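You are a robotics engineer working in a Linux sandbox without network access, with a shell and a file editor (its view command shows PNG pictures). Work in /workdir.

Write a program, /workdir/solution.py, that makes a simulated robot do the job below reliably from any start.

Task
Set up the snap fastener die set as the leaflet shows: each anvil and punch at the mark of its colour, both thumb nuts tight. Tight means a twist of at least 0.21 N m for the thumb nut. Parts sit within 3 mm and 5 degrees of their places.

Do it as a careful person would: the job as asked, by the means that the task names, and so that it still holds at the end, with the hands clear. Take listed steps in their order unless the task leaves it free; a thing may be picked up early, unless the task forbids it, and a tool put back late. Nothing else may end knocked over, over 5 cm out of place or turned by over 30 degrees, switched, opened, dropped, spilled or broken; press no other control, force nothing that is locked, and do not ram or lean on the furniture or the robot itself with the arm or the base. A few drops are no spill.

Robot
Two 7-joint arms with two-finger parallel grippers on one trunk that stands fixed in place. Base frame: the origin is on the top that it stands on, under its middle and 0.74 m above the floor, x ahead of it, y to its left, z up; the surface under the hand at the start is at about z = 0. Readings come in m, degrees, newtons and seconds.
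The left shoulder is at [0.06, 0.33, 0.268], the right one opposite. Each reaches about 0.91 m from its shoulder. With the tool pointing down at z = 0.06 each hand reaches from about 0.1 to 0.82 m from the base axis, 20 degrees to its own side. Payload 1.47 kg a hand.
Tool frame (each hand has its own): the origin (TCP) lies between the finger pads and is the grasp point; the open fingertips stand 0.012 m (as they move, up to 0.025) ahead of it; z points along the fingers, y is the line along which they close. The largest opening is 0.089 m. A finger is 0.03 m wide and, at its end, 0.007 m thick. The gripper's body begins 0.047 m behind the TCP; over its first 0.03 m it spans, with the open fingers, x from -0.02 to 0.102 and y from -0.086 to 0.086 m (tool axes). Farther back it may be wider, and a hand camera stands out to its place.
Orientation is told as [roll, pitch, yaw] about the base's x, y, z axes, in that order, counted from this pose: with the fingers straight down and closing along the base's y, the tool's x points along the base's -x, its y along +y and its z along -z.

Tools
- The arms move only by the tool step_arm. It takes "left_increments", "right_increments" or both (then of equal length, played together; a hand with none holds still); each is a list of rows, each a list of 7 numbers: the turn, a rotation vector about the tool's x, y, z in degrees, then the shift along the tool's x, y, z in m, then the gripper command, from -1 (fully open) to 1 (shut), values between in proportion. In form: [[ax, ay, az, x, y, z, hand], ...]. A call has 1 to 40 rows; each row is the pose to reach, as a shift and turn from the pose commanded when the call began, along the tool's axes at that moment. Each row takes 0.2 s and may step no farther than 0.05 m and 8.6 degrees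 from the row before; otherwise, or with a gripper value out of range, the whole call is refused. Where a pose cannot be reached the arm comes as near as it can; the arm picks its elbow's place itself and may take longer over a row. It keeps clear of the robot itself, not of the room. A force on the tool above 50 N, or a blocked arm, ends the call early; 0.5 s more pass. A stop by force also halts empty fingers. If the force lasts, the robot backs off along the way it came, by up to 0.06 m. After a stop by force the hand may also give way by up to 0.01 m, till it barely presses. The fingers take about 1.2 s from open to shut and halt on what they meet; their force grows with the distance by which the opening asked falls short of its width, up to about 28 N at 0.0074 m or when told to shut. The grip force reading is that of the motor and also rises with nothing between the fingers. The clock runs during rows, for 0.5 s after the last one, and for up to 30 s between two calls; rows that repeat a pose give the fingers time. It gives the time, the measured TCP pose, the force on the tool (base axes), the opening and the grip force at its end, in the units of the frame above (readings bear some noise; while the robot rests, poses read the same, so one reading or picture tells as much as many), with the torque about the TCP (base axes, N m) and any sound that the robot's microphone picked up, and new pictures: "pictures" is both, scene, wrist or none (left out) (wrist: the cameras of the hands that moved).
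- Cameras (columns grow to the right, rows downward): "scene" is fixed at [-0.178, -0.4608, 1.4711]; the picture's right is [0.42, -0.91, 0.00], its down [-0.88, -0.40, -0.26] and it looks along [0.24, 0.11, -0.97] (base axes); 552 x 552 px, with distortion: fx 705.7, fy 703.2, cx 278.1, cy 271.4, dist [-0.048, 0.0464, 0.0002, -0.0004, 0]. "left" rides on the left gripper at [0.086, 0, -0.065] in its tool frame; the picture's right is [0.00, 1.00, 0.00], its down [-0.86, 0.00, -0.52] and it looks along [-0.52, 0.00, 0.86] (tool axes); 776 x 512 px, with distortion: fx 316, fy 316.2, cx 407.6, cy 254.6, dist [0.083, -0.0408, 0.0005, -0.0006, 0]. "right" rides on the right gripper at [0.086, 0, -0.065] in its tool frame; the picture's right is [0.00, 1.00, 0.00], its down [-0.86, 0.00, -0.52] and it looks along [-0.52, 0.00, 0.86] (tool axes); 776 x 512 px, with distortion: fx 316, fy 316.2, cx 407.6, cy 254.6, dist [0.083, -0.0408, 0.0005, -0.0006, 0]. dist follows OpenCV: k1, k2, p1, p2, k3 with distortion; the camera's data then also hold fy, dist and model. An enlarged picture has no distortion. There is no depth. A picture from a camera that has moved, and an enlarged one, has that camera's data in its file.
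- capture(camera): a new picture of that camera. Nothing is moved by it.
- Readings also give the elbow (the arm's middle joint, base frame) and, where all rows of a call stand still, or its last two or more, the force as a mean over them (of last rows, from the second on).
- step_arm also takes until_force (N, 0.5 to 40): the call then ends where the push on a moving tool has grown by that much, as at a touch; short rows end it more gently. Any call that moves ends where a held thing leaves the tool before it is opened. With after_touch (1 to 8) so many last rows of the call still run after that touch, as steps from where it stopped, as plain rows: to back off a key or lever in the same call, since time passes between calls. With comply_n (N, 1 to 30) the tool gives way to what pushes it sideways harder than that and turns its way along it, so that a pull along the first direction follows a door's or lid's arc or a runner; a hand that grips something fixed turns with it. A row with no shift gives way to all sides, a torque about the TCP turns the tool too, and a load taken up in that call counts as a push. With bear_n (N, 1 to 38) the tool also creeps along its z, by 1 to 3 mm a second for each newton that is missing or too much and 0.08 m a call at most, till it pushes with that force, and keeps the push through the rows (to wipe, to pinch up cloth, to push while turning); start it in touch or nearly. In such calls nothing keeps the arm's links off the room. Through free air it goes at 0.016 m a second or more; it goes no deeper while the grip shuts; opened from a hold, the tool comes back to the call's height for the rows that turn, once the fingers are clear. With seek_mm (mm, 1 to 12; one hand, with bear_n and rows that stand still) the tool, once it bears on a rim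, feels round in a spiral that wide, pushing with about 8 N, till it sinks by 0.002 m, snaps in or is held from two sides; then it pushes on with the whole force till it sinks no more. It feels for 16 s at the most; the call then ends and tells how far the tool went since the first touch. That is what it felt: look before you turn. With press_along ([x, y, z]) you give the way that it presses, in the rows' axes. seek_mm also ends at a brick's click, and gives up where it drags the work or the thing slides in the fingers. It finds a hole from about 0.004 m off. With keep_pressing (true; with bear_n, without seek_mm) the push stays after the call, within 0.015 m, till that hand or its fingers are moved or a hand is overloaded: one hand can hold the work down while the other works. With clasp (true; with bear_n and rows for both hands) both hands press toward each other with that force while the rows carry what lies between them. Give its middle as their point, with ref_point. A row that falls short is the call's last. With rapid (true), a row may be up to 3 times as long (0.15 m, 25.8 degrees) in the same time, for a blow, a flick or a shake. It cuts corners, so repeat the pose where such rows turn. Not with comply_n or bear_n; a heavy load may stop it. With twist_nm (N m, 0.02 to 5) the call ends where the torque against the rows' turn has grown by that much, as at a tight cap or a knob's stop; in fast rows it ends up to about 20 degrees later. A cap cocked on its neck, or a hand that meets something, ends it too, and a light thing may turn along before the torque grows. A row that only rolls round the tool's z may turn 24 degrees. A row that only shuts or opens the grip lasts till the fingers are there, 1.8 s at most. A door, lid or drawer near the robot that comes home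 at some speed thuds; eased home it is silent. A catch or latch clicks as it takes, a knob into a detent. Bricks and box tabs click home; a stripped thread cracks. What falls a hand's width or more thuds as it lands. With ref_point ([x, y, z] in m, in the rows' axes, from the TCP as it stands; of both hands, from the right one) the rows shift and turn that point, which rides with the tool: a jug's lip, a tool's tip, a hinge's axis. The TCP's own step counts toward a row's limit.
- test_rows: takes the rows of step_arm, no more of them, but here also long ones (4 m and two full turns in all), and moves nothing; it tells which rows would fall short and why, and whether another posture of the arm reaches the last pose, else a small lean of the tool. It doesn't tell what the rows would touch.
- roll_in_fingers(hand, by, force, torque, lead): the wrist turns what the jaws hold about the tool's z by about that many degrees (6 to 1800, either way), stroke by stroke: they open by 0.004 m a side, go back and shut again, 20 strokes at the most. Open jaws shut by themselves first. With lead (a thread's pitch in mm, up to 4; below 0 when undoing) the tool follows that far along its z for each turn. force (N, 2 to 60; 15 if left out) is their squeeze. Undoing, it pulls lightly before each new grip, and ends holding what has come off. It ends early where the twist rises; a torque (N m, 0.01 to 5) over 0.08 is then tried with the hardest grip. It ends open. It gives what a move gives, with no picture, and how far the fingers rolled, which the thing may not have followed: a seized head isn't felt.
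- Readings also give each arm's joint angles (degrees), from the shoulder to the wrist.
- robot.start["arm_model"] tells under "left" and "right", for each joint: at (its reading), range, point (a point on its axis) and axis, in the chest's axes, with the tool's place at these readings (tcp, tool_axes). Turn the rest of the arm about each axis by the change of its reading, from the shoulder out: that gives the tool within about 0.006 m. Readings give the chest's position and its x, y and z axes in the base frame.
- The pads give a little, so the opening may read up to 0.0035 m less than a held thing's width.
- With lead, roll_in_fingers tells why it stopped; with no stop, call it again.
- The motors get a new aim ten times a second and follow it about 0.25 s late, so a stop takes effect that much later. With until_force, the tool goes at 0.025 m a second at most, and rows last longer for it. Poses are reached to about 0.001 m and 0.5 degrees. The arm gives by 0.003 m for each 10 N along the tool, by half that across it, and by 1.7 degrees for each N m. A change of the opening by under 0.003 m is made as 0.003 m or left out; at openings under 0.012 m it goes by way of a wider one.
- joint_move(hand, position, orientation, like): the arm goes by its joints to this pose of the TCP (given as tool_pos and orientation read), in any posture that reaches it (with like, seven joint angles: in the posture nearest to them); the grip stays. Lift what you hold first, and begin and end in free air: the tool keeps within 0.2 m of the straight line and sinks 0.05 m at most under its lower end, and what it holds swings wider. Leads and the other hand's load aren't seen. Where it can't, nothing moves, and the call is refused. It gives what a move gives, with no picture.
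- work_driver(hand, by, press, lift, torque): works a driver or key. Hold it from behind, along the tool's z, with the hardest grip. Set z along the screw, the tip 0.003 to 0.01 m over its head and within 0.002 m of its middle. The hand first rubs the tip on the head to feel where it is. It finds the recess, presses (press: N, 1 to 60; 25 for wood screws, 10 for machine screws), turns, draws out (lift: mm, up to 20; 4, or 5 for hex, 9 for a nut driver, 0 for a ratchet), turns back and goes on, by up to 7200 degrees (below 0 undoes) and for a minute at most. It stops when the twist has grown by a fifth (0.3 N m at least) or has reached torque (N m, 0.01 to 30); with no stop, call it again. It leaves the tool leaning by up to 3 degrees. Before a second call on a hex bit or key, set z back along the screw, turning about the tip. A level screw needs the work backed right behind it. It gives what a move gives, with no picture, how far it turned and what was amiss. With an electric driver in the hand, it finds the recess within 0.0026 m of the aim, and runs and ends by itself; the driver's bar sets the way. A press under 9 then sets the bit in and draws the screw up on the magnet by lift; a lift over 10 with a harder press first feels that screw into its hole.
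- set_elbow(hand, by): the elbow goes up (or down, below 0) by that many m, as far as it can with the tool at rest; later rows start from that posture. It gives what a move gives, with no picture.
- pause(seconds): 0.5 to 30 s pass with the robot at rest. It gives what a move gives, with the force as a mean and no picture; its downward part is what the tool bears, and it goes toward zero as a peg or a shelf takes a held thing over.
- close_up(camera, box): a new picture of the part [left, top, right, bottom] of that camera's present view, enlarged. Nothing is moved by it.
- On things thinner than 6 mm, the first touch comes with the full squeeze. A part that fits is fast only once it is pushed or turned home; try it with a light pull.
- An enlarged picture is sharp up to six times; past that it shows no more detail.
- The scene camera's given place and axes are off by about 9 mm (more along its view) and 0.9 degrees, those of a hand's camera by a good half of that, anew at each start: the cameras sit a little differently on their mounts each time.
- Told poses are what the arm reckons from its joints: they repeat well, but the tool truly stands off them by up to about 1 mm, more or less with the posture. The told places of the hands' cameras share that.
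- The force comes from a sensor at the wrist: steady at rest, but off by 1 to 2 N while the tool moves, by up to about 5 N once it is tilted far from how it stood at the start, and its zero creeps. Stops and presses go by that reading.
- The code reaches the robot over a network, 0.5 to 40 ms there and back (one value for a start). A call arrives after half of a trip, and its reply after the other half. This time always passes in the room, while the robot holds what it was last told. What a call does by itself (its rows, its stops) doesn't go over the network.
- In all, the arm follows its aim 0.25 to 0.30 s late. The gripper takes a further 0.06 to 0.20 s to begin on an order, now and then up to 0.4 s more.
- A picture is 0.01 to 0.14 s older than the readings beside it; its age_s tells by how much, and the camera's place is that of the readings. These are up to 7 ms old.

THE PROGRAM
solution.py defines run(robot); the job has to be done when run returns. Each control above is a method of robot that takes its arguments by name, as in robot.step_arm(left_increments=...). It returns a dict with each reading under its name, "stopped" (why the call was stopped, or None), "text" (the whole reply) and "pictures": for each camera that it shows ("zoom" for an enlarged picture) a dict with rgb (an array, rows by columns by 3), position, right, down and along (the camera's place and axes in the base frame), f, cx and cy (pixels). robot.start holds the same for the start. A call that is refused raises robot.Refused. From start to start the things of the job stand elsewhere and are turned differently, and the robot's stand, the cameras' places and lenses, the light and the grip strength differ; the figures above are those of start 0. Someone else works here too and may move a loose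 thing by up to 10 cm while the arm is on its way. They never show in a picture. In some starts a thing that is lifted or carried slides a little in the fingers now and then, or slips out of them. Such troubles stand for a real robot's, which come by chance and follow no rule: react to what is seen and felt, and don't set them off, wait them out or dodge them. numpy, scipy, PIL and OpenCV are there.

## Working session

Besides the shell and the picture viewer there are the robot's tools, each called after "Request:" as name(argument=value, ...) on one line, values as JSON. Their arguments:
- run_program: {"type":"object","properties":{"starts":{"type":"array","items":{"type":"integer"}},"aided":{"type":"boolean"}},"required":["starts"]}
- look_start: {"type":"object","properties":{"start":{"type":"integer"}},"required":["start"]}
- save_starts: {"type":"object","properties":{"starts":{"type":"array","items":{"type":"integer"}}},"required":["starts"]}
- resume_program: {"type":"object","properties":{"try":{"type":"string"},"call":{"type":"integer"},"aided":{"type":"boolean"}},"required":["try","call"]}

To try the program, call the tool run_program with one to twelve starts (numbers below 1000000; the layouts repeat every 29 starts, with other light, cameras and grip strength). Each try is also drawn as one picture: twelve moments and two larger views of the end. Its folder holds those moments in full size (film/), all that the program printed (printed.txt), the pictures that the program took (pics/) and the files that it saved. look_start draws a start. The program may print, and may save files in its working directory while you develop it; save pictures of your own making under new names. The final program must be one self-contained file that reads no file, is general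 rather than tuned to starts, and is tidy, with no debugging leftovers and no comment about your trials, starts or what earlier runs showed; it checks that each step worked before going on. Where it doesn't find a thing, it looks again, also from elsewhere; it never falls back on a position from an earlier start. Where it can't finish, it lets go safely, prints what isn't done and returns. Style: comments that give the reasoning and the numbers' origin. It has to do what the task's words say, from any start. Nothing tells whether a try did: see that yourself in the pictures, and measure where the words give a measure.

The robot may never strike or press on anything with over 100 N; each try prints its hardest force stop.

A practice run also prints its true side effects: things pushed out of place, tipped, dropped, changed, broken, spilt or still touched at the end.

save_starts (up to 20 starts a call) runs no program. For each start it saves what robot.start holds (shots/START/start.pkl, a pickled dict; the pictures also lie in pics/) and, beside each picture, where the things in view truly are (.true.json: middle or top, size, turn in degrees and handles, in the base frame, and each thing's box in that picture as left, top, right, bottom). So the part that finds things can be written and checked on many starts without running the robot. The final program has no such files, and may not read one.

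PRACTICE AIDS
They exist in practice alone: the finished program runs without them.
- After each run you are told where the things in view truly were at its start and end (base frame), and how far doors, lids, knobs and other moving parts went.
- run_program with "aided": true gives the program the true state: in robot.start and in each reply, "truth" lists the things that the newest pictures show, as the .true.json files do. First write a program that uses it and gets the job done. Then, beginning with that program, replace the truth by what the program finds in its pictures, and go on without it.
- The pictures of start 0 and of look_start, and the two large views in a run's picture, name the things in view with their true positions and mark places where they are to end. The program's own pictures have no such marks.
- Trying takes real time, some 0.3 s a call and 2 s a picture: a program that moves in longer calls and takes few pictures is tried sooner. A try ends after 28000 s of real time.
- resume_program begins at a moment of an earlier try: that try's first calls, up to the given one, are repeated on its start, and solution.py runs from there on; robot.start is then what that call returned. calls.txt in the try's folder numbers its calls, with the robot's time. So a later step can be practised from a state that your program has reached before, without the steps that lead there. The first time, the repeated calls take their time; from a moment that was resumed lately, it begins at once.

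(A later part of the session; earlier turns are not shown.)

```bash
cd /workdir; cat src/d_*.py src/e_*.py src/f_*.py
```

```text
WIDE = 0.0888                   # the largest opening
CAMERA = np.array([0.086, 0, -0.065])


def viewpoint(point, distance, slant, heading):
    """The tool pose from which the camera sees a point, this many degrees off the plumb line,
    looking toward this heading. The line of sight is 24 degrees off the tool's z, which is near
    the picture's middle and between the open fingers."""
    T = turn('yz', 24 - slant, heading) @ DOWN
    return shift(*(point - carry(T, CAMERA + distance * carry(turn('y', -24), UP)))) @ T


class Arm:
    """One arm: its readings, the pose last commanded, and moves that keep clear of things."""

    def __init__(self, robot, name, obstacles):
        self.robot, self.name, self.obstacles = robot, name, obstacles
        start = robot.start
        chest = pose(start['chest position'], np.transpose(start['chest axes']))
        self.chain = Chain(start['arm_model'][name], chest)
        self.side = np.sign(self.chain.shoulder[1])
        self.other = None
        self.held = self.grasp = None       # the part in the fingers, and its pose in the tool
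        self.rest = None                    # a pose in which that part would rest on the table
        self.width = 0.0                    # how wide the part is between the pads
        self.command = -1.0
        self.mount = np.eye(4)              # the camera's true pose in its told one
        self.shoe = None                    # the shoe's pose as this arm reckons it
        self.white = None                   # the table's colour in this camera
        self.read(start)
        self.aim = self.T                   # the pose last commanded
        self.parked = self.T, self.q

    def read(self, reply):
        def get(key):
            return np.array(reply[f'{self.name}_{key}'])

        self.stand(shift(*get('tool_pos')) @ turn('xyz', *get('orientation')) @ DOWN, get('joint angles'))
        self.opening = float(get('opening'))
        self.force, self.torque = get('ft_force'), get('wrist_torque')  # DEV

    def stand(self, T, q):
        self.T, self.q = T, q
        if self.held:
            self.held.T = T @ self.grasp

    @contextlib.contextmanager
    def supposed(self, T, q):
        """Plan as if the arm, and the part in it, stood elsewhere."""
        real = self.T, self.q
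        self.stand(T, q)
        try:
            yield
        finally:
            self.stand(*real)

    def call(self, control, **arguments):
        try:
            reply = getattr(self.robot, control)(**arguments)
        except self.robot.Refused as refusal:
            log('   refused', control, self.name, refusal, self.q, arguments.get('like') and np.array(arguments['like']), self.T[:3, 3], arguments.get('position'))  # DEV
            raise NoWay(f'{control} was refused: {refusal}') from refusal
        log_call(self, control, arguments, reply)  # DEV
        if f'{self.name}_tool_pos' in reply:
            self.read(reply)
            self.other.read(reply)
        return reply

    def rows(self, T, step=0.04, rest=0):
        """Rows for a straight move from the commanded pose."""
        move = difference(self.aim, T)
        move[:3] = np.degrees(move[:3])
        count = int(np.clip(np.ceil(max(norm(move[3:]) / step, norm(move[:3]) / 8)), 1, 40 - rest))
        shares = np.r_[np.arange(1, count + 1) / count, np.ones(rest)]
        return {f'{self.name}_increments': [[*(move * s).tolist(), self.command] for s in shares]}

    def slide(self, T, step=0.04, rest=0, **options):
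        """A straight move. Returns why it was stopped, if it was."""
        move = difference(self.aim, T)
        stopped = self.call('step_arm', **self.rows(T, step, rest), **options)['stopped']
        if stopped and 'until_force' in options:        # the command stays on the move's line
            T = self.aim @ nudge(move * (difference(self.aim, self.T)[3:] @ move[3:]) / (move[3:] @ move[3:] + 1e-12))
        # The arm sticks within about 0.6 mm of its aim, so the aim is the better guess of what
        # the next rows count from, unless the move ended somewhere else.
        miss = difference(T, self.T)
        self.aim = T if norm(miss[3:]) < 1.5 * MM and norm(miss[:3]) < np.radians(1) else self.T
        return stopped

    def set_opening(self, opening):
        self.command = float(np.clip(1 - 2 * opening / WIDE, -1, 1))
        self.slide(self.aim, rest=1)

    def hand(self, camera=True, wider=0):
        return hand_shape(round(((self.width if self.held else self.opening) + wider) / MM), camera)

    def skin(self):
        """Points on the hand and on what it holds, in the tool's frame."""
        held = [carry(self.grasp, self.held.shape.skin)] if self.held else []
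        return np.vstack([self.hand().skin, *held])

    def holds(self):
        """Whether the opening is that of the part; the pads give by up to 3.5 mm."""
        return max(self.width - 4.5 * MM, MM) < self.opening < self.width + 2.5 * MM

    def link_room(self, q):
        """For each posture, how far the links stay from things, the other arm and themselves."""
        tools, balls = self.chain.forward(q)
        link, radii = self.chain.link, self.chain.radii
        moving = link > 1
        room = (clearance(self.obstacles(), balls[:, moving]) - radii[moving]).min(1)
        other_tool, other_balls = self.other.chain.forward(self.other.q)
        gaps = norm(balls[:, :, None] - other_balls[:, None], axis=-1) - radii[:, None] - radii
        other_hand = Body(self.other.hand(), other_tool[0]).distance(balls) - radii
        own = (norm(balls[:, link > 4, None] - balls[:, None, link < 2], axis=-1)
               - radii[link > 4, None] - radii[link < 2])
        # The hand against both arms' links, in the tool's frame.
        near = np.concatenate([balls[:, link < 5], np.broadcast_to(other_balls, balls.shape)], 1)
        hand = self.hand().distance(carry(inv(tools), near)) - np.r_[radii[link < 5], radii]
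        return np.min([room, gaps.min((1, 2)) - 0.02, other_hand.min(1) - 0.01, own.min((1, 2)),
                       hand.min(1)], 0)

    def hand_room(self, tools):
        """For each tool pose, how far the hand and what it holds stay from things."""
        bodies = self.obstacles() + [Body(self.other.hand(), self.other.T)]
        bodies += [self.other.held] if self.other.held else []
        return clearance(bodies, carry(tools, self.skin())).min(-1)

    def options(self, tools, costs=0, margin=8):
        """The ways to take one of these tool poses, cheapest first, as (cost, tool, posture).
        The cost is in degrees of joint travel. Nearness to a joint limit or to a thing counts as
        further travel; so do a low elbow and a twisted upper arm."""
        found = []
        for T, extra in zip(tools, np.broadcast_to(costs, len(tools))):
            q = self.chain.postures(T, margin)
            cost = norm((q - self.q) * (1, 1, 1, 1, 0.7, 0.7, 0.4), axis=1) + extra
            cost += 4 * np.maximum(35 - self.chain.slack(q), 0) + np.maximum(np.abs(q[:, 2]) - 60, 0)
            found += [(cost[i], T, q[i]) for i in np.argsort(cost)[:36:2]]
        found = sorted(found, key=lambda option: option[0])[:150]
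        if not found:
            return []
        cost, tools, q = (np.array(column) for column in zip(*found))
        room = self.link_room(q)
        elbow = self.chain.forward(q)[1][:, self.chain.link == 4][:, 0, 2]
        cost += 3000 * np.maximum(0.04 - room, 0) + 600 * np.maximum(0.52 - elbow, 0)
        return [(cost[i], tools[i], q[i]) for i in np.argsort(cost) if room[i] > 0.008]

    def way_is_clear(self, a, b):
        q = np.linspace(a, b, 3 + int(np.abs(b - a).max() / 3))
        if self.link_room(q[1:-1]).min() < min(0.008, self.link_room(a)[0] - MM):
            return False
        tools = self.chain.forward(q)[0]
        gone = norm(tools[:, :3, 3] - tools[[0, -1], None, :3, 3], axis=-1)
        # The hand keeps 2 cm from known things, and 7 cm over the table for the sake of unknown
        # ones. Near the way's ends it needs no more than it has there.
        return all(np.all(room >= np.minimum(usual, (0.7 * room[[0, -1], None] - MM + 0.2 * gone).min(0)))
                   for room, usual in ((self.hand_room(tools), 0.02),
                                       (carry(tools, self.skin())[..., 2].min(1), 0.07)))

    def route(self, goal):
        """Postures that lead to the goal in straight joint moves: direct, or by way of higher
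        places, or by way of postures scattered about the middle."""
        def raised(q, by):
            higher = self.chain.follow(q, shift(z=by) @ self.chain.forward(q)[0][0])
            return [] if higher is None else [higher]

        scatter = np.random.default_rng(0).normal(size=(150, 7)) * np.linspace(8, 50, 150)[:, None]
        detours = [[], *([a] for a in (self.q + goal) / 2 + scatter if self.chain.slack(a) > 5)]
        for height, tries in ((0, 1), (0.05, 1), (0.12, 8), (0.2, 8), (0.1, 150), (0, 150)):
            first, last = (raised(q, height) if height else [] for q in (self.q, goal))
            for detour in detours[:tries]:
                stops = [self.q, *first, *detour, *last, goal]
                legs = sorted(zip(stops, stops[1:]), key=lambda leg: -norm(leg[1] - leg[0]))
                if all(self.way_is_clear(*leg) for leg in legs):
                    return stops
        raise NoWay(f'no clear way for the {self.name} arm')

    def travel(self, T, goal):
        """A move through free air by the joints, in legs short enough to be taken straight."""
        stops = self.route(goal)
        postures = [q for a, b in zip(stops, stops[1:])
                    for q in np.linspace(a, b, 2 + int(np.abs(b - a)[:6].max() / 45))[1:]
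                    if self.chain.slack(q) > 2]
        tools = [*self.chain.forward(postures)[0][:-1], T]
        for q, tool in zip(postures, tools):
            angles = Rotation.from_matrix((tool @ DOWN)[:3, :3]).as_euler('xyz', degrees=True)
            reply = self.call('joint_move', hand=self.name, position=tool[:3, 3].tolist(),
                              orientation=angles.tolist(), like=q.tolist())
            self.aim = self.T if reply['stopped'] else tool
            if self.held and not self.holds():
                raise Trouble(f'the {self.held} has slipped out')
            if reply['stopped']:
                raise Trouble(f'the {self.name} arm was stopped: {reply["stopped"]}')
            log_posture(self, q)  # DEV
            if np.abs(self.q - q).max() > 30:
                raise NoWay(f'the {self.name} arm has taken another posture')

    def travel_to_any(self, tools, costs=0):
        """Go to the cheapest of these tool poses that is clear of things and can be got to."""
        tools = np.array(tools)
        clear = self.hand_room(tools) > 0.015
        failure = NoWay(f'the {self.name} arm cannot reach there')
        for _, T, q in self.options(tools[clear], (costs + np.zeros(len(tools)))[clear])[:60:12]:
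            try:
                return self.travel(T, q)
            except NoWay as trouble:
                failure = trouble
        raise failure

    def picture(self, points=None):
        """A picture from this hand's camera: its whole view, or enlarged about some points."""
        if points is None:
            picture = self.call('capture', camera=self.name)['pictures'][self.name]
            if self.white is None:
                self.white = np.median(picture['rgb'].reshape(-1, 3), 0).astype(np.float32)
            self.whole = View(picture, self)
            keep(self.whole, 'whole')  # DEV
            return self.whole
        pixels = self.whole.project(carry(self.whole.tool @ inv(self.T), points))
        size = self.whole.size
        # Enlarging is sharp up to six times.
        span = size * np.clip(np.max((1.15 * np.ptp(pixels, axis=0) + 20) / size), 1 / 6, 1)
        corner = np.clip((pixels.max(0) + pixels.min(0) - span) / 2, 0, size - span)
        reply = self.call('close_up', camera=self.name, box=[int(v) for v in (*corner, *corner + span)])
        keep(View(reply['pictures']['zoom'], self), 'zoom', truth=reply.get('truth'))  # DEV
        return View(reply['pictures']['zoom'], self)


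# ---------------------------------------------------------------------------------------------
# Seeing: a picture from a hand camera, and the fit of a shape's edges to pictures.
# ---------------------------------------------------------------------------------------------

# Hue from, hue to (degrees) and least saturation, once the table's colour is taken for white.
COLOURS = {'red': (-20, 9, 0.33), 'orange': (12, 29, 0.55), 'wood': (24, 38, 0.22),
           'yellow': (36, 58, 0.42), 'green': (120, 170, 0.3), 'blue': (215, 245, 0.38)}


class View:
    """A picture, with the robot as it stood for it."""

    def __init__(self, picture, arm):
        self.arm, self.rgb = arm, picture['rgb']
        axes = np.c_[picture['right'], picture['down'], picture['along']]
        self.told = pose(picture['position'], Rotation.from_matrix(axes).as_matrix())
        self.focus = np.array([picture['f'], picture.get('fy', picture['f'])])
        self.centre = np.array([picture['cx'], picture['cy']])
        self.lens = np.array(picture.get('dist', np.zeros(5)), float)
        self.size = np.array(self.rgb.shape[1::-1])
        self.tool = arm.T
        # Pads that press on a part look sunk into it, and hide that much more of its outline.
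        self.hands = [Body(a.hand(camera=a is not arm, wider=-4 * MM if a.held else 0), a.T)
                      for a in (arm, arm.other)]
        self.links = [Balls(a.chain.forward(a.q)[1][0], a.chain.radii) for a in (arm, arm.other)]

    @property
    def T(self):
        return self.told @ self.arm.mount

    @property
    def eye(self):
        return self.T[:3, 3]

    def project(self, points):
        """Pixels of points. What lies outside the lens's field lands far off the picture."""
        local = carry(inv(self.T), points)
        xy = local[..., :2] / np.maximum(local[..., 2:], 1e-4)
        x, y, r2 = xy[..., 0], xy[..., 1], np.minimum(np.sum(xy * xy, -1), 2.5)
        k1, k2, p1, p2, k3 = self.lens
        gain = 1 + r2 * (k1 + r2 * (k2 + r2 * k3))
        bent = np.stack([x * (gain + 2 * p1 * y + 2 * p2 * x) + p2 * r2,
                         y * (gain + 2 * p2 * x + 2 * p1 * y) + p1 * r2], -1)
        return np.clip(np.where(r2[..., None] < 2.5, bent, xy) * self.focus + self.centre, -1e4, 1e4)

    def rays(self, pixels):
        xy = (np.reshape(pixels, (-1, 1, 2)) - self.centre) / self.focus
        xy = cv2.undistortPoints(xy, np.eye(3), self.lens)[:, 0]
        return unit(np.c_[xy, np.ones(len(xy))] @ self.T[:3, :3].T)

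    def at_height(self, pixels, z):
        """Where the rays of these pixels meet a level plane."""
        rays = self.rays(pixels)
        return self.eye + rays * ((z - self.eye[2]) / np.minimum(rays[:, 2:], -0.05))

    def scale(self, point):
        """Pixels to the metre at a point."""
        return self.focus[0] / max(carry(inv(self.T), point)[2], 0.02)

    def shows(self, points, bodies=(), border=3):
        pixels = self.project(points)
        shown = np.all((pixels > border) & (pixels < self.size - 1 - border), -1)
        for body in [*self.hands, *self.links, *bodies]:
            shown[shown] = ~body.hides(points[shown], self.eye)
        return shown

    def tone(self):
        """The picture on a scale of ratios, so that an edge counts alike in light and shade."""
        return cv2.GaussianBlur(np.log(self.rgb.astype(np.float32) + 25), (0, 0), 1.0)

    def masks(self):
        """Where the picture has each colour."""
        balanced = cv2.GaussianBlur(self.rgb.astype(np.float32), (0, 0), 0.7) / self.arm.white
        hue, saturation, value = cv2.split(cv2.cvtColor(balanced, cv2.COLOR_RGB2HSV))
        lit = value > 0.12
        masks = {name: ((hue - low) % 360 < high - low) & (saturation > least) & lit
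                 for name, (low, high, least) in COLOURS.items()}
        masks['wood'] &= ~masks['orange'] & ~masks['yellow']
        # Glare burns the flat top of a brass nut out to white.
        _, patches = cv2.connectedComponents(np.uint8(self.rgb[..., :2].min(2) > 240))
        rim = cv2.dilate(np.uint8(masks['yellow']), np.ones((5, 5))) > 0
        masks['yellow'] |= np.isin(patches, patches[rim]) & (patches > 0)
        masks['white'] = (value > 0.42) & (saturation < 0.25)

        def shade(width):
            """Brightness against what is left when dark spots under this width are wiped out."""
            size = int(width * self.focus[0] / max(self.eye[2], 0.1)) | 1
            return value / (cv2.morphologyEx(value, cv2.MORPH_CLOSE, np.ones((size, size))) + 1e-3)

        # In glare a black part is as light as a shadow, but a shadow keeps the table's warm tint.
        cool = balanced[..., 2] > 1.05 * balanced[..., 0]
        masks['black'] = (shade(0.06) < np.where(cool, 0.58, 0.3)) & ((saturation < 0.38) | ~lit)
        masks['hole'] = shade(0.02) < 0.75
        return {name: mask.astype(np.uint8) for name, mask in masks.items()}

    def blobs(self, colour, z):
        """The patches of a colour, each as its pixels laid on the level plane at height z, and
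        with its area as seen face on."""
        _, labels, stats, _ = cv2.connectedComponentsWithStats(self.masks[colour])
        for label, (left, top, width, height, count) in enumerate(stats):
            if label and count > 4:
                inside = np.argwhere(labels[top:top + height, left:left + width] == label)
                points = self.at_height(inside[::1 + count // 400, ::-1] + (left, top), z)
                way = carry(inv(self.T), points.mean(0))
                yield points, count * (way[2] / self.focus[0]) ** 2 * way[2] / norm(way)

    def has(self, colour, points):
        """Whether the picture has this colour at each point."""
        return sample(self.masks[colour], np.round(self.project(points))[:, None])[:, 0] > 0


def sample(image, pixels):
    grid = pixels.reshape(len(pixels), -1, 2).astype(np.float32)
    values = cv2.remap(image, grid, None, cv2.INTER_LINEAR, borderMode=cv2.BORDER_REPLICATE)
    return values.reshape(pixels.shape[:-1] + image.shape[2:])


def edges_near(view, body, others, reach):
    """The body's visible edge points, their normals in the picture, and for each the offsets
    (m) and strengths (0 to 1) of the four clearest edges within reach along that normal."""
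    scale = view.scale(body.T[:3, 3])
    local, ways = body.shape.outline(carry(inv(body.T), view.eye), max(7 / scale, 1.2 * MM))
    points, ways = carry(body.T, local), ways @ body.T[:3, :3].T
    shown = view.shows(points, [body, *others]) & (points[:, 2] > -2 * MM)
    points, pixels = points[shown], view.project(points[shown])
    if len(points) < 6:
        return None
    tangents = unit(view.project(points + 0.1 * MM * ways[shown]) - pixels)
    normals = tangents[:, ::-1] * (1, -1)
    half = int(max(reach * scale, 2)) + 3
    steps = np.arange(-half, half + 1)
    lines = pixels[:, None] + steps[:, None] * normals[:, None]
    profile = np.mean([sample(view.tone, lines + t * tangents[:, None]) for t in (-3, -1, 1, 3)], 0)
    slope = norm(profile[:, 2:] - profile[:, :-2], axis=-1) / 2
    before, here, after = slope[:, :-2], slope[:, 1:-1], slope[:, 2:]
    # Grain alone gives slopes of up to 0.012 a pixel; a plain edge has 0.05 and more.
    strength = np.clip((here - 0.012) / 0.04, 0, 1) * (here > before) * (here >= after)
    offsets = steps[2:-2] + (after - before) / np.maximum(4 * here - 2 * before - 2 * after, 1e-6)
    best = np.argsort(-strength - here * (strength > 0), 1)[:, :4]
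    return (points, pixels, normals, np.take_along_axis(offsets, best, 1) / scale,
            np.take_along_axis(strength, best, 1))


def fit_edges(body, views, others, sigma, frame=None, reaches=(3 * MM, 1.2 * MM, 0.6 * MM)):
    """Move the body till its edges lie on the pictures' edges.

    sigma tells how far it may turn (degrees) and shift (mm) along the axes of frame. Each edge
    point is drawn to the picture's edges near it, by a pull that narrows step by step, so that
    shadows and neighbours lose their say. Returns the pose and the share of the edge points
    that found an edge."""
    frame = pose(body.T[:3, 3]) if frame is None else frame
    sigma = np.r_[np.radians(sigma[:3]), np.array(sigma[3:]) * MM] + 1e-9
    start, v, share = inv(frame) @ body.T, np.zeros(6), 0.0
    for reach in reaches:
        now, rows = frame @ nudge(v) @ start, []
        probes = [frame @ nudge(v + 1e-5 * d) @ start @ inv(now) for d in np.eye(6)]
        for view in views:
            found = edges_near(view, Body(body.shape, now), others, reach)
            if found:
                points, pixels, normals, offsets, strengths = found
                moves = view.project(carry(np.array(probes), points)) - pixels
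                scale = view.scale(now[:3, 3])
                rows.append((np.sum(moves * normals, -1).T / 1e-5 / scale, offsets, strengths,
                             np.full(len(points), max(0.8 / scale, 0.15 * MM))))
        if not rows:
            return now, 0.0
        J, offsets, strengths, grain = (np.concatenate(column) for column in zip(*rows))
        step = np.zeros(6)
        for width in np.geomspace(0.6 * reach, 0.2 * reach, 8):
            width = np.maximum(width, grain)
            miss = offsets - (J @ step)[:, None]
            pull = strengths * np.exp(-0.5 * (miss / width[:, None]) ** 2)
            # Neighbouring points err together, so five of them count as one.
            pull = pull / (pull.sum(1, keepdims=True) + 0.1) / (5 * width[:, None] ** 2)
            H = J.T @ (J * pull.sum(1, keepdims=True)) + np.diag(sigma ** -2)
            step = np.linalg.solve(H, J.T @ np.sum(pull * offsets, 1) - v / sigma ** 2)
        v += step
        near = np.abs(offsets - (J @ step)[:, None]) < 2 * grain[:, None]
        share = np.minimum(2.5 * strengths * near, 1).max(1).mean()
    return frame @ nudge(v) @ start, share


# ---------------------------------------------------------------------------------------------
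# The shoe is the one thing that is bolted down, so it also serves to calibrate the cameras.
# ---------------------------------------------------------------------------------------------

def spot_shoe(view):
    """The shoe's pose and the colours of its marks in the order of STATIONS, or None."""
    # A mark has 420 square mm; a post may hide a part of it.
    marks = [[(points.mean(0), colour) for points, area in view.blobs(colour, SHOE_HEIGHT)
              if 120 < area / MM ** 2 < 600] for colour in DIE_COLOURS]
    best, best_share = None, 0.6
    for trio in itertools.product(*marks):
        for (a, first), (b, second), (c, third) in itertools.permutations(trio):
            if abs(norm(c - a) - 0.09) < 0.013 and norm((a + c) / 2 - b) < 0.007:
                T = level(b, c - a) @ shift(*-MARKS[1])
                T, share = fit_edges(Body(SHOE, T), [view], [], (1, 1, 3, 8, 8, 12),
                                     reaches=np.array([8, 4, 2, 1, 0.6]) * MM)
                if share > best_share:
                    best, best_share = (T, [first, second, third]), share
    return best


def calibrate(arm, sightings):
    """Find the camera's true place on the hand from poses of the shoe seen in several views,
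    each given in that view's camera frame. Returns the shoe's pose and the worst misfit (m)."""
    first_view, first_seen = sightings[0]
    first = first_view.T @ first_seen
    guess = level((*first[:2, 3], SHOE_HEIGHT), first[:3, 1])

    def misfits(v):
        shoe = guess @ nudge(np.r_[0, 0, v[6:]])
        return np.array([difference(shoe, view.told @ nudge(v[:6]) @ seen) for view, seen in sightings])

    def residuals(v):
        # A sighting is good to 0.1 degrees and 0.3 mm, the told mount to 0.6 degrees and 7 mm.
        return np.r_[(misfits(v) / np.repeat([0.002, 0.3 * MM], 3)).ravel(),
                     v[:6] / np.repeat([0.01, 7 * MM], 3), v[9] / (0.3 * MM)]

    v = least_squares(residuals, np.zeros(10), x_scale=MM).x
    arm.mount = nudge(v[:6])
    return guess @ nudge(np.r_[0, 0, v[6:]]), np.abs(misfits(v)[:, 3:]).max()
```

```bash
cd /workdir; cat src/g_*.py src/h_*.py
```

```text
# ---------------------------------------------------------------------------------------------
# Finding things in pictures.
# ---------------------------------------------------------------------------------------------

COARSE = np.array([10, 5, 2.5, 1.2]) * MM       # reaches for a fit that starts from a rough guess
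# How freely a fit may turn (degrees) and shift (mm) a long thing: across it, along it and upward.
ON_TABLE, IN_HOLDER, TUMBLED = (0, 0, 4, 8, 8, 0.3), (0, 2, 4, 8, 8, 0.5), (8, 8, 4, 8, 8, 6)


def in_area(points):
    """Whether points lie on the table in front of the robot, within the arms' reach."""
    return (np.abs(points[..., 0] - 0.31) < 0.4) & (np.abs(points[..., 1]) < 0.85)


def find_leaflet(views):
    """The leaflet is the place where a sheet of its size is full of print and its border bare."""
    sheet = carry(LEAFLET_LEAN, [(0, y, z) for y in np.linspace(-0.19, 0.19, 11)
                                 for z in np.linspace(0.025, 0.2, 6)])
    border = [(-0.015, y, 0) for y in np.linspace(-0.2, 0.2, 9)]
    border += [(0.5 * z, y, z) for y in (-0.23, 0.23) for z in (0.02, 0.05, 0.08, 0.11)]
    places = np.array([(x, y, 0) for x in np.arange(0.35, 0.7, 0.015) for y in np.arange(-0.5, 0.5, 0.02)])
    points = places[:, None] + np.r_[sheet, border]
    printed, shown = np.zeros((2,) + points.shape[:2])
    for view in views:
        spread = cv2.morphologyEx(view.tone.mean(2), cv2.MORPH_GRADIENT, np.ones((3, 3)))
        pixels = view.project(points)
        seen = view.shows(points.reshape(-1, 3)).reshape(points.shape[:2])
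        printed += seen * sample(cv2.blur(np.float32(spread > 0.08), (13, 13)), pixels)
        shown += seen
    share = printed / (shown + 0.5)
    score = share[:, :len(sheet)].mean(1) - share[:, len(sheet):].mean(1)
    paper = Shape([box(0, 420, (0, 305))])
    starts = [shift(*places[np.argmax(score)]) @ shift(x, y) for x in (-0.015, 0, 0.015) for y in (-0.01, 0.01)]
    T, _ = max((fit_edges(Body(paper, start @ LEAFLET_LEAN), views, [], (0, 0, 2, 8, 8, 0), start, COARSE)
                for start in starts), key=lambda fit: fit[1])
    return Body(LEAFLET, T) if score.max() > 0.15 else None


def colour_share(body, colour, views, known):
    """The share of the body's visible surface that has the colour it should. On an anvil or a
    punch only the head is coloured, and the steel shank counts as much as the head."""
    local = body.shape.skin[::1 + len(body.shape.skin) // 300]
    steel = (local[:, 2] < body.shape.mid[0, 2] - body.shape.half[0, 2] - MM) & (colour in DIE_COLOURS)
    points = carry(body.T, local)
    shown = np.array([view.shows(points, [body, *known]) for view in views])
    right = np.array([view.has(colour, points) != steel for view in views])
    return right[shown & ~steel].sum() / ((shown & ~steel).sum() + 1) * (
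        right[shown & steel].sum() + 2) / ((shown & steel).sum() + 2)


def restless(body, known):
    """How much it counts against a pose that it reaches into the table or rests on nothing."""
    points = carry(body.T, body.shape.skin)
    off = max(-points[:, 2].min(), clearance(known, points).min())
    return np.clip(0.06 * (off / MM - 1.5), 0, 0.3)


def best_fit(shape, colour, guesses, views, known, sigma=ON_TABLE):
    """Of these rough poses of a long thing, the one that fits best, if it fits well."""
    def rated(T, reaches):
        points = carry(T, shape.skin[::20]) + MM * UP
        best = sorted(views, key=lambda view: -view.shows(points, known).sum() * view.scale(T[:3, 3]))[:3]
        T, share = fit_edges(Body(shape, T), best, known, sigma, level(points.mean(0), T[:3, 1]), reaches)
        if clearance(known, carry(T, shape.skin[::5])).min() < -6.5 * MM:
            return 0, T
        share *= min(0.3 + colour_share(Body(shape, T), colour, best, known), 1)
        return share - restless(Body(shape, T), known) * (sigma is TUMBLED), T

    tried = []
    for T in guesses:
        if in_area(T[:3, 3]) and not any(
                norm(T[:3, 3] - other[:3, 3]) < 5 * MM and abs(T[:3, 1] @ other[:3, 1]) > 0.996
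                and T[:3, 2] @ other[:3, 2] > 0.98 for other in tried):
            tried.append(T)
    fits = sorted((rated(T, COARSE) for T in tried), key=lambda fit: -fit[0])[:3]
    # A fit can catch on a shadow or a neighbour, so the best ones start again from all round.
    fits += [rated(T @ shift(x, y), COARSE[1:]) for _, T in fits
             for x in (-0.015, -0.006, 0, 0.006, 0.015) for y in (-0.008, 0, 0.008)]
    score, T = max(fits, key=lambda fit: fit[0], default=(0, None))
    log('   best fit', colour, round(float(score), 2), len(tried), T is not None and six(T))  # DEV
    return T if score > 0.55 else None


def long_patches(views, colour, z, length, known):
    """Poses on the table along the patches of a colour that are about this long."""
    for view in views:
        for points, _ in view.blobs(colour, z):
            middle, size, degrees = cv2.minAreaRect(np.float32(points[:, :2]))
            if 0.6 < max(size) / length < 1.5 and view.shows(points, known).mean() > 0.7:
                yield shift(*middle) @ turn('z', degrees + 90 * (size[0] > size[1]))


def hole_pairs(views, z, spacing, known):
    """Poses on the table midway between two holes that lie this far apart at height z."""
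    for view in views:
        holes = np.reshape([points.mean(0) for points, area in view.blobs('hole', z)
                            if 12 < area / MM ** 2 < 220 and np.ptp(points, axis=0).max() < 0.02], (-1, 3))
        holes = holes[in_area(holes)]
        for a, b in itertools.combinations(holes[view.shows(holes, known)], 2):
            if abs(norm(a - b) - spacing) < 3 * MM:
                yield level((a + b) / 2 * (1, 1, 0), b - a)


def tumbled_bars(kind, views, known):
    """Poses of a bar, rolled onto any of its sides, along the straight edges of about its length
    that belong to no known thing."""
    length, corners = 2 * kind.shape.high[1], kind.shape.skin[kind.shape.skin[:, 1] == kind.shape.high[1]]
    rolls = {FENCE: (0, 90), PLATE: (0, 170, 190), GUARD: (0, 35, 65, 90, 115, 145)}[kind]
    for view in views:
        grey = cv2.normalize(view.tone.mean(2), None, 0, 255, cv2.NORM_MINMAX, cv2.CV_8U)
        segments = cv2.createLineSegmentDetector().detect(grey)[0]
        for a, b in view.at_height(segments, 0.01).reshape(-1, 2, 3):
            line = np.linspace(a, b, 7)
            if not (0.5 < norm(b - a) / length < 1.2 and in_area(line).all()
                    and view.shows(line, known).mean() > 0.7 and np.median(clearance(known, line)) > 4 * MM):
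                continue
            spare = max(length - norm(b - a), 0) / 2
            for roll, y in itertools.product(rolls, (-spare, spare) if spare > 6 * MM else [0]):
                section = carry(turn('y', roll), corners)
                for x in (section[:, 0].min(), section[:, 0].max()):
                    yield (level((a + b) / 2 * (1, 1, 0), b - a) @ shift(-x, y, -section[:, 2].min())
                           @ turn('y', roll))


def round_places(views, colour, known):
    """Where a small thing of this colour may be that is none of the known ones, likeliest first.
    The rays through its patches meet there, in the open and not on some surface."""
    rays = [np.reshape([unit(points.mean(0) - view.eye) for points, area in view.blobs(colour, 0.012)
                        if (200 if colour == 'black' else 60) < area / MM ** 2 < 1800], (-1, 3))
            for view in views]
    heights = np.arange(-0.006, 0.13, 0.002)[:, None]
    rated = []
    for view, ray in ((view, ray) for view, some in zip(views, rays) for ray in some if ray[2] < -0.3):
        points = view.eye + ray * (heights - view.eye[2]) / ray[2]
        if not in_area(points[0]):
            continue
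        score = -np.abs(heights[:, 0] - 0.012)          # with no other view, it lies on the table
        for other, some in zip(views, rays):
            if norm(other.eye - view.eye) > 0.05:
                miss = norm(np.cross((points - other.eye)[:, None], some), axis=-1).min(1, initial=1)
                score += np.exp(-0.5 * (miss / (4 * MM)) ** 2)
                score -= 0.5 * (other.shows(points, known) & ~other.has(colour, points))
        best = [np.argmax(score)]
        if score.max() > -0.6 and view.shows(points[best], known) and clearance(known, points[best]) > 4 * MM:
            rated.append((score.max(), points[best[0]]))
    places = []
    for _, point in sorted(rated, key=lambda item: -item[0]):
        if all(norm(point - place) > 0.018 for place in places):
            places.append(point)
    return places


def axes_all_round():
    """Directions about 20 degrees apart, straight up and down among them."""
    return [carry(turn('yz', tilt, heading), UP) for tilt in np.linspace(0, 180, 11)
            for heading in np.linspace(0, 360, int(1 + 17.5 * np.sin(np.radians(tilt))), endpoint=False)]


def refit(part, views, known, sigma=(5, 5, 5, 3, 3, 3), frame=None):
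    """Fit a part that is about where it was last seen. Returns its score, from 0 to 1."""
    frame = pose(part.middle) if frame is None else frame
    part.T, share = fit_edges(part, views, known, sigma, frame, np.array([4, 2, 1, 0.6]) * MM)
    return share * min(0.4 + colour_share(part, part.colour, views, known), 1)


def straighten(part):
    """Give a round part the frame whose x is level. One that is within a fit's error of
    upright is upright."""
    if part.kind.is_round:
        if part.kind.flip is not None and part.T[2, 2] < 0:
            part.T = part.T @ part.kind.flip
        axis = part.T[:3, 2] if abs(part.T[2, 2]) < 0.998 else UP * np.sign(part.T[2, 2])
        part.T = along(axis, part.middle) @ shift(*-part.kind.middle)
    return part


def identify(kinds, colour, middles, views, known):
    """The round part, in whatever attitude, whose coloured body is about at one of these
    places; or None."""
    rated = []
    for middle in middles:
        rough = []
        for kind, axis in itertools.product(kinds, axes_all_round()):
            part = Part(kind, colour, along(axis, middle) @ shift(*-kind.middle))
            if (kind.flip is None or axis[2] > -0.01) and part.points[:, 2].min() > -0.012:
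                part.T, share = fit_edges(part, views, known, (8, 8, 0, 2.5, 2.5, 2.5),
                                          along(axis, middle), (4 * MM,))
                rough.append((share, part))
        rough.sort(key=lambda item: -item[0])
        rated += [(refit(part, views, known) - restless(part, known), part) for _, part in rough[:12]]
        rated.sort(key=lambda item: -item[0])
        if rated and rated[0][0] > 0.66:
            break
    log('   identify', colour, [(p.kind.name, round(float(s), 2), round(float(angle(p.T[:3, 2], UP)))) for s, p in rated[:6]])  # DEV
    return straighten(rated[0][1]) if rated and rated[0][0] > 0.5 else None


# ---------------------------------------------------------------------------------------------
# The bench: what is known of the table, and the looks that keep it up to date.
# ---------------------------------------------------------------------------------------------

HEADINGS = np.arange(-180, 180, 20)


class Bench:
    def __init__(self, robot):
        self.fixtures, self.parts = [STAND, UNSEEN], []
        self.shoe = self.marks = None
        self.arms = [Arm(robot, name, self.obstacles) for name in ('left', 'right')]
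        self.arms[0].other, self.arms[1].other = self.arms[::-1]
        self.chance = np.random.default_rng(0)

    def obstacles(self, *but):
        held = [arm.held for arm in self.arms]
        return self.fixtures + [part for part in self.parts if part not in held and part not in but]

    def park(self, arm):
        """Out to its own side and high above the table, where it hides and hinders nothing."""
        place = np.array([0.16, 0.62 * arm.side, 0.33])
        if norm(arm.T[:3, 3] - place) > 0.01:
            arm.travel_to_any([shift(*place) @ turn('z', -yaw * arm.side) @ DOWN for yaw in (120, 150)])
            arm.parked = arm.T, arm.q

    def use(self, arm):
        """Clear the way for one arm. The two reckon the shoe's place up to 1.5 mm apart."""
        self.park(arm.other)
        if arm.shoe is not None:
            self.place_shoe(arm.shoe)
        return arm

    def place_shoe(self, T):
        change = T @ inv(self.shoe.T)
        for body in [self.shoe, *(part for part in self.parts if part.seat is not None)]:
            body.T = change @ body.T

    def arms_for(self, point):
        """Both arms, the one better placed for this point first. Right beside its own base an
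        arm is cramped, and a parked one is woken only for a real gain."""
        def cost(arm):
            distance = norm((point - arm.chain.shoulder)[:2])
            return max(distance, 0.6 - 2 * distance) + 0.12 * (arm.T[1, 3] * arm.side > 0.6)

        return sorted(self.arms, key=cost)

    def overview(self, arm, x, y):
        """A whole picture from 0.42 m above a point, the fingers toward the far side if it may be."""
        self.use(arm).travel_to_any([viewpoint(np.array([x, y, 0]), 0.42, 8, h) for h in HEADINGS],
                                    np.abs(HEADINGS))
        return arm.picture()

    def overviews(self, places):
        """Overviews of those places (x, y) that an arm can get above."""
        views = []
        for x, y in places:
            for arm in self.arms_for(np.array([x + 0.15, y, 0])):
                with contextlib.suppress(Trouble):
                    views.append(self.overview(arm, x, y))
                    break
        return views

    def calibrate(self, arm):
        """Find the shoe, and look at it from all sides to learn where this hand's camera sits."""
        views, found = [], None
        for y in (self.shoe.T[1, 3] if self.shoe else 0, -0.15, 0.15, -0.3, 0.3):
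            views.append(self.overview(arm, 0.25, y))
            if found := spot_shoe(views[-1]):
                break
        if not found:
            raise Trouble('the shoe is not to be seen')
        middle, sightings = found[0][:3, 3], []
        aside = np.arange(-45, 46, 15)
        for heading, slant in ((0, 20), (90, 35), (180, 20), (270, 35), (45, 15), (315, 15), (135, 15)):
            with contextlib.suppress(Trouble):
                arm.travel_to_any([viewpoint(middle, 0.3, slant, heading + h) for h in aside], 2 * abs(aside))
                view = arm.picture(cuboid(middle, (0.075, 0.15, 0.01)))
                if found := spot_shoe(view):
                    sightings.append((view, inv(view.T) @ found[0]))
                    self.marks = found[1]
            if len(sightings) >= 4:
                shoe, misfit = calibrate(arm, sightings)
                log(arm.name, 'shoe', shoe[:3, 3], 'misfit', misfit, self.marks)  # DEV
                if misfit < 1.5 * MM:
                    arm.shoe, self.shoe = shoe, self.shoe or Body(SHOE, shoe)
                    return views
        raise Trouble(f'the {arm.name} camera could not be calibrated')

    def survey_places(self, scatter=0.0):
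        """Places from which the table is seen to 0.6 m either side of the shoe, left side first."""
        places = [(0.42, 0.08), (0.42, 0.33), (0.2, 0.33), (0.2, -0.2), (0.2, -0.42), (0.42, -0.42),
                  (0.42, -0.17)]
        return places + self.chance.uniform(-scatter, scatter, (7, 2)) + (0, self.shoe.T[1, 3])

    def survey(self):
        """Calibrate both cameras and find everything on the table."""
        left, right = self.arms
        with contextlib.suppress(Trouble):
            self.park(right)
        views = self.calibrate(left) + self.overviews(self.survey_places()[:3])
        views += self.calibrate(right) + self.overviews(self.survey_places()[3:])
        while not (leaflet := find_leaflet(views)):
            if len(views) > 25:
                raise Trouble('the leaflet is not to be seen')
            views += self.overviews(self.survey_places(0.08))
        self.fixtures = [STAND, self.shoe, leaflet, Body(WALL, shift(leaflet.T[0, 3]))]
        for shape in RACKS[::-1]:
            guesses = long_patches(views, 'wood', 0.85 * shape.high[2], 0.15, [leaflet])
            T = best_fit(shape, 'wood', guesses, views, self.fixtures)
            self.fixtures += [] if T is None else [Body(shape, T)]
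        self.find_missing(views)

    def look_closely(self, middle, points, arm=None):
        """Two enlarged pictures of these points, from directions 45 degrees or more apart."""
        failure = None
        for arm in [arm] if arm else self.arms_for(middle):
            tools = np.array([viewpoint(middle, 0.24 + 0.4 * np.ptp(points, axis=0).max(), slant, heading)
                              for slant in (15, 30, 45) for heading in HEADINGS])
            eyes = carry(tools, [CAMERA])[:, 0]
            screens = [body for body in self.obstacles() if body.distance(middle[None]) > 3 * MM]
            screens.append(Balls(*(array[arm.chain.link < 2] for array in (arm.chain.middles, arm.chain.radii))))
            targets = points[clearance(screens[:-1], points) > 0]
            costs = np.array([600 * np.any([body.hides(targets, eye) for body in screens], 0).mean()
                              for eye in eyes])
            try:
                self.use(arm).travel_to_any(tools, costs + 60 * (angle(eyes - middle, UP) < 20))
                first = arm.picture(points)
                apart = angle(eyes - middle, first.eye - middle) > 45
                arm.travel_to_any(tools[apart], costs[apart])
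                return [first, arm.picture(points)]
            except Trouble as trouble:
                failure = trouble
        raise failure

    def missing(self, colour):
        """The kinds of which a part of this colour is unaccounted for."""
        return [kind for kind in STEPS if colour in kind.colours
                and sum(part.kind is kind and part.colour == colour for part in self.parts)
                < len(kind.seats) // len(kind.colours)]

    def examine_bar(self, kind, guesses, sigma):
        """Look closely at a bar that may be in one of these poses, and note it if so."""
        points = carry(np.array(guesses), kind.shape.skin[::10]).reshape(-1, 3)
        with contextlib.suppress(Trouble):
            views = self.look_closely(points.mean(0), points)
            T = best_fit(kind.shape, kind.colours[0], guesses, views, self.obstacles(), sigma)
            self.parts += [] if T is None else [Part(kind, kind.colours[0], T)]

    def find_bars(self, views, tumbled):
        """A bar that stands as it should shows by its colour or by its two holes. One that may
        have fallen is searched for by its edges, and seen from near in every attitude."""
        for kind, sigma, hints in (
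                (GUARD, IN_HOLDER, functools.partial(long_patches, views, 'yellow', 0.045, 0.14)),
                (PLATE, ON_TABLE, functools.partial(hole_pairs, views, 0.014, 0.2)),
                (FENCE, ON_TABLE, functools.partial(hole_pairs, views, 0.016, 0.11))):
            colour, known = kind.colours[0], self.obstacles()
            if kind not in self.missing(colour):
                continue
            guesses = [shift(z=HOLDER_FLOOR * (kind is GUARD)) @ T for T in hints(known)]
            if (T := best_fit(kind.shape, colour, guesses, views, known, sigma)) is not None:
                if kind is GUARD and not any(body.shape is HOLDER for body in known):
                    foot = level(T[:3, 3] * (1, 1, 0), T[:3, 1])
                    self.fixtures.append(Body(HOLDER, fit_edges(
                        Body(HOLDER, foot), views, [*known, Body(kind.shape, T)], (0, 0, 0.5, 1, 5, 0),
                        foot, COARSE[1:])[0]))
                self.examine_bar(kind, [T], sigma)
            if tumbled and kind in self.missing(colour):
                guesses += tumbled_bars(kind, views, known)
                if (T := best_fit(kind.shape, colour, guesses, views, known, TUMBLED)) is not None:
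                    axis = pose((kind.shape.low + kind.shape.high) / 2)
                    rolls = (0,) if kind is GUARD else (0, 90, 180, 270)
                    self.examine_bar(kind, [T @ axis @ turn('y', roll) @ inv(axis) for roll in rolls], TUMBLED)

    def examine(self, colour, places):
        """Look closely at places near one another where a round part of this colour may be, and
        note it if so."""
        kinds = [kind for kind in self.missing(colour) if kind.is_round]
        reach, middle = 0.045 if PUNCH in kinds else 0.025, np.mean(places, 0)
        views = self.look_closely(middle, np.vstack([cuboid(place + 0.01 * UP, (reach, reach, 0.02))
                                                     for place in places]))
        known = self.obstacles()
        nearer = [place for place in round_places(views, colour, known) if norm(place - middle) < 0.03]
        part = identify(kinds, colour, [*nearer[:2], *places], views, known)
        log('examine', colour, places[0], nearer, part)  # DEV
        self.parts += [part] if part else []

    def find_missing(self, views, tumbled=False):
        """Look for the parts that are unaccounted for, where these pictures hint at them."""
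        self.find_bars(views, tumbled)
        colours = ('red', 'green', 'blue', 'yellow', 'orange', 'black')
        hints = {colour: round_places(views, colour, self.obstacles())[:6]
                 for colour in colours if self.missing(colour)}
        # In each round, as many of the likeliest places as parts are lacking, from left to right.
        while due := [(colour, hints[colour].pop(0)) for colour in hints
                      for _ in range(self.lacking(colour)) if hints[colour]]:
            for colour, place in sorted(due, key=lambda hint: hint[1][1], reverse=bool(self.arms[0].T[1, 3] < 0.6)):
                if self.lacking(colour) and clearance(self.obstacles(), place[None]) > 3 * MM:
                    with contextlib.suppress(Trouble):
                        self.examine(colour, [place])

    def lacking(self, colour):
        kinds = [kind for kind in self.missing(colour) if kind.is_round]
        return (sum(len(kind.seats) // len(kind.colours) for kind in kinds)
                - sum(part.kind in kinds and part.colour == colour for part in self.parts))

    def forget_gone(self, parts, views):
        """Forget those of the parts that these pictures should show and do not."""
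        for part in parts:
            known = self.obstacles(part)
            best = sorted((view for view in views if view.shows(part.points, known).mean() > 0.7),
                          key=lambda view: norm(view.eye - part.middle))[:3]
            if best and (score := refit(Part(part.kind, part.colour, part.T), best, known, np.ones(6))) < 0.3:
                log('  gone', part, score)  # DEV
                self.parts.remove(part)

    def review(self, places):
        """Look the table over from these places: forget the loose parts that are no longer where
        they were, and search for all that are unaccounted for."""
        views = self.overviews(places)
        self.forget_gone([part for part in self.parts if part.seat is None], views)
        self.find_missing(views, tumbled=True)

    def complete(self):
        return len(self.parts) == sum(len(kind.seats) for kind in STEPS)

    def find_again(self, part, guesses=()):
        """Search for a part whose pose is in doubt: first at these poses, then round about its
        last place, then on the whole table."""
        self.parts.remove(part)
        with contextlib.suppress(Trouble):
            if guesses and part.kind.is_round:
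                self.examine(part.colour, [carry(T, part.kind.middle) for T in guesses])
            elif guesses:
                self.examine_bar(part.kind, guesses, TUMBLED)
        for places in (part.middle[:2] + np.array([(0, 0), (-0.08, 0.13), (-0.08, -0.13)]),
                       self.survey_places(0.03)):
            if not self.complete():
                self.review(places)
```

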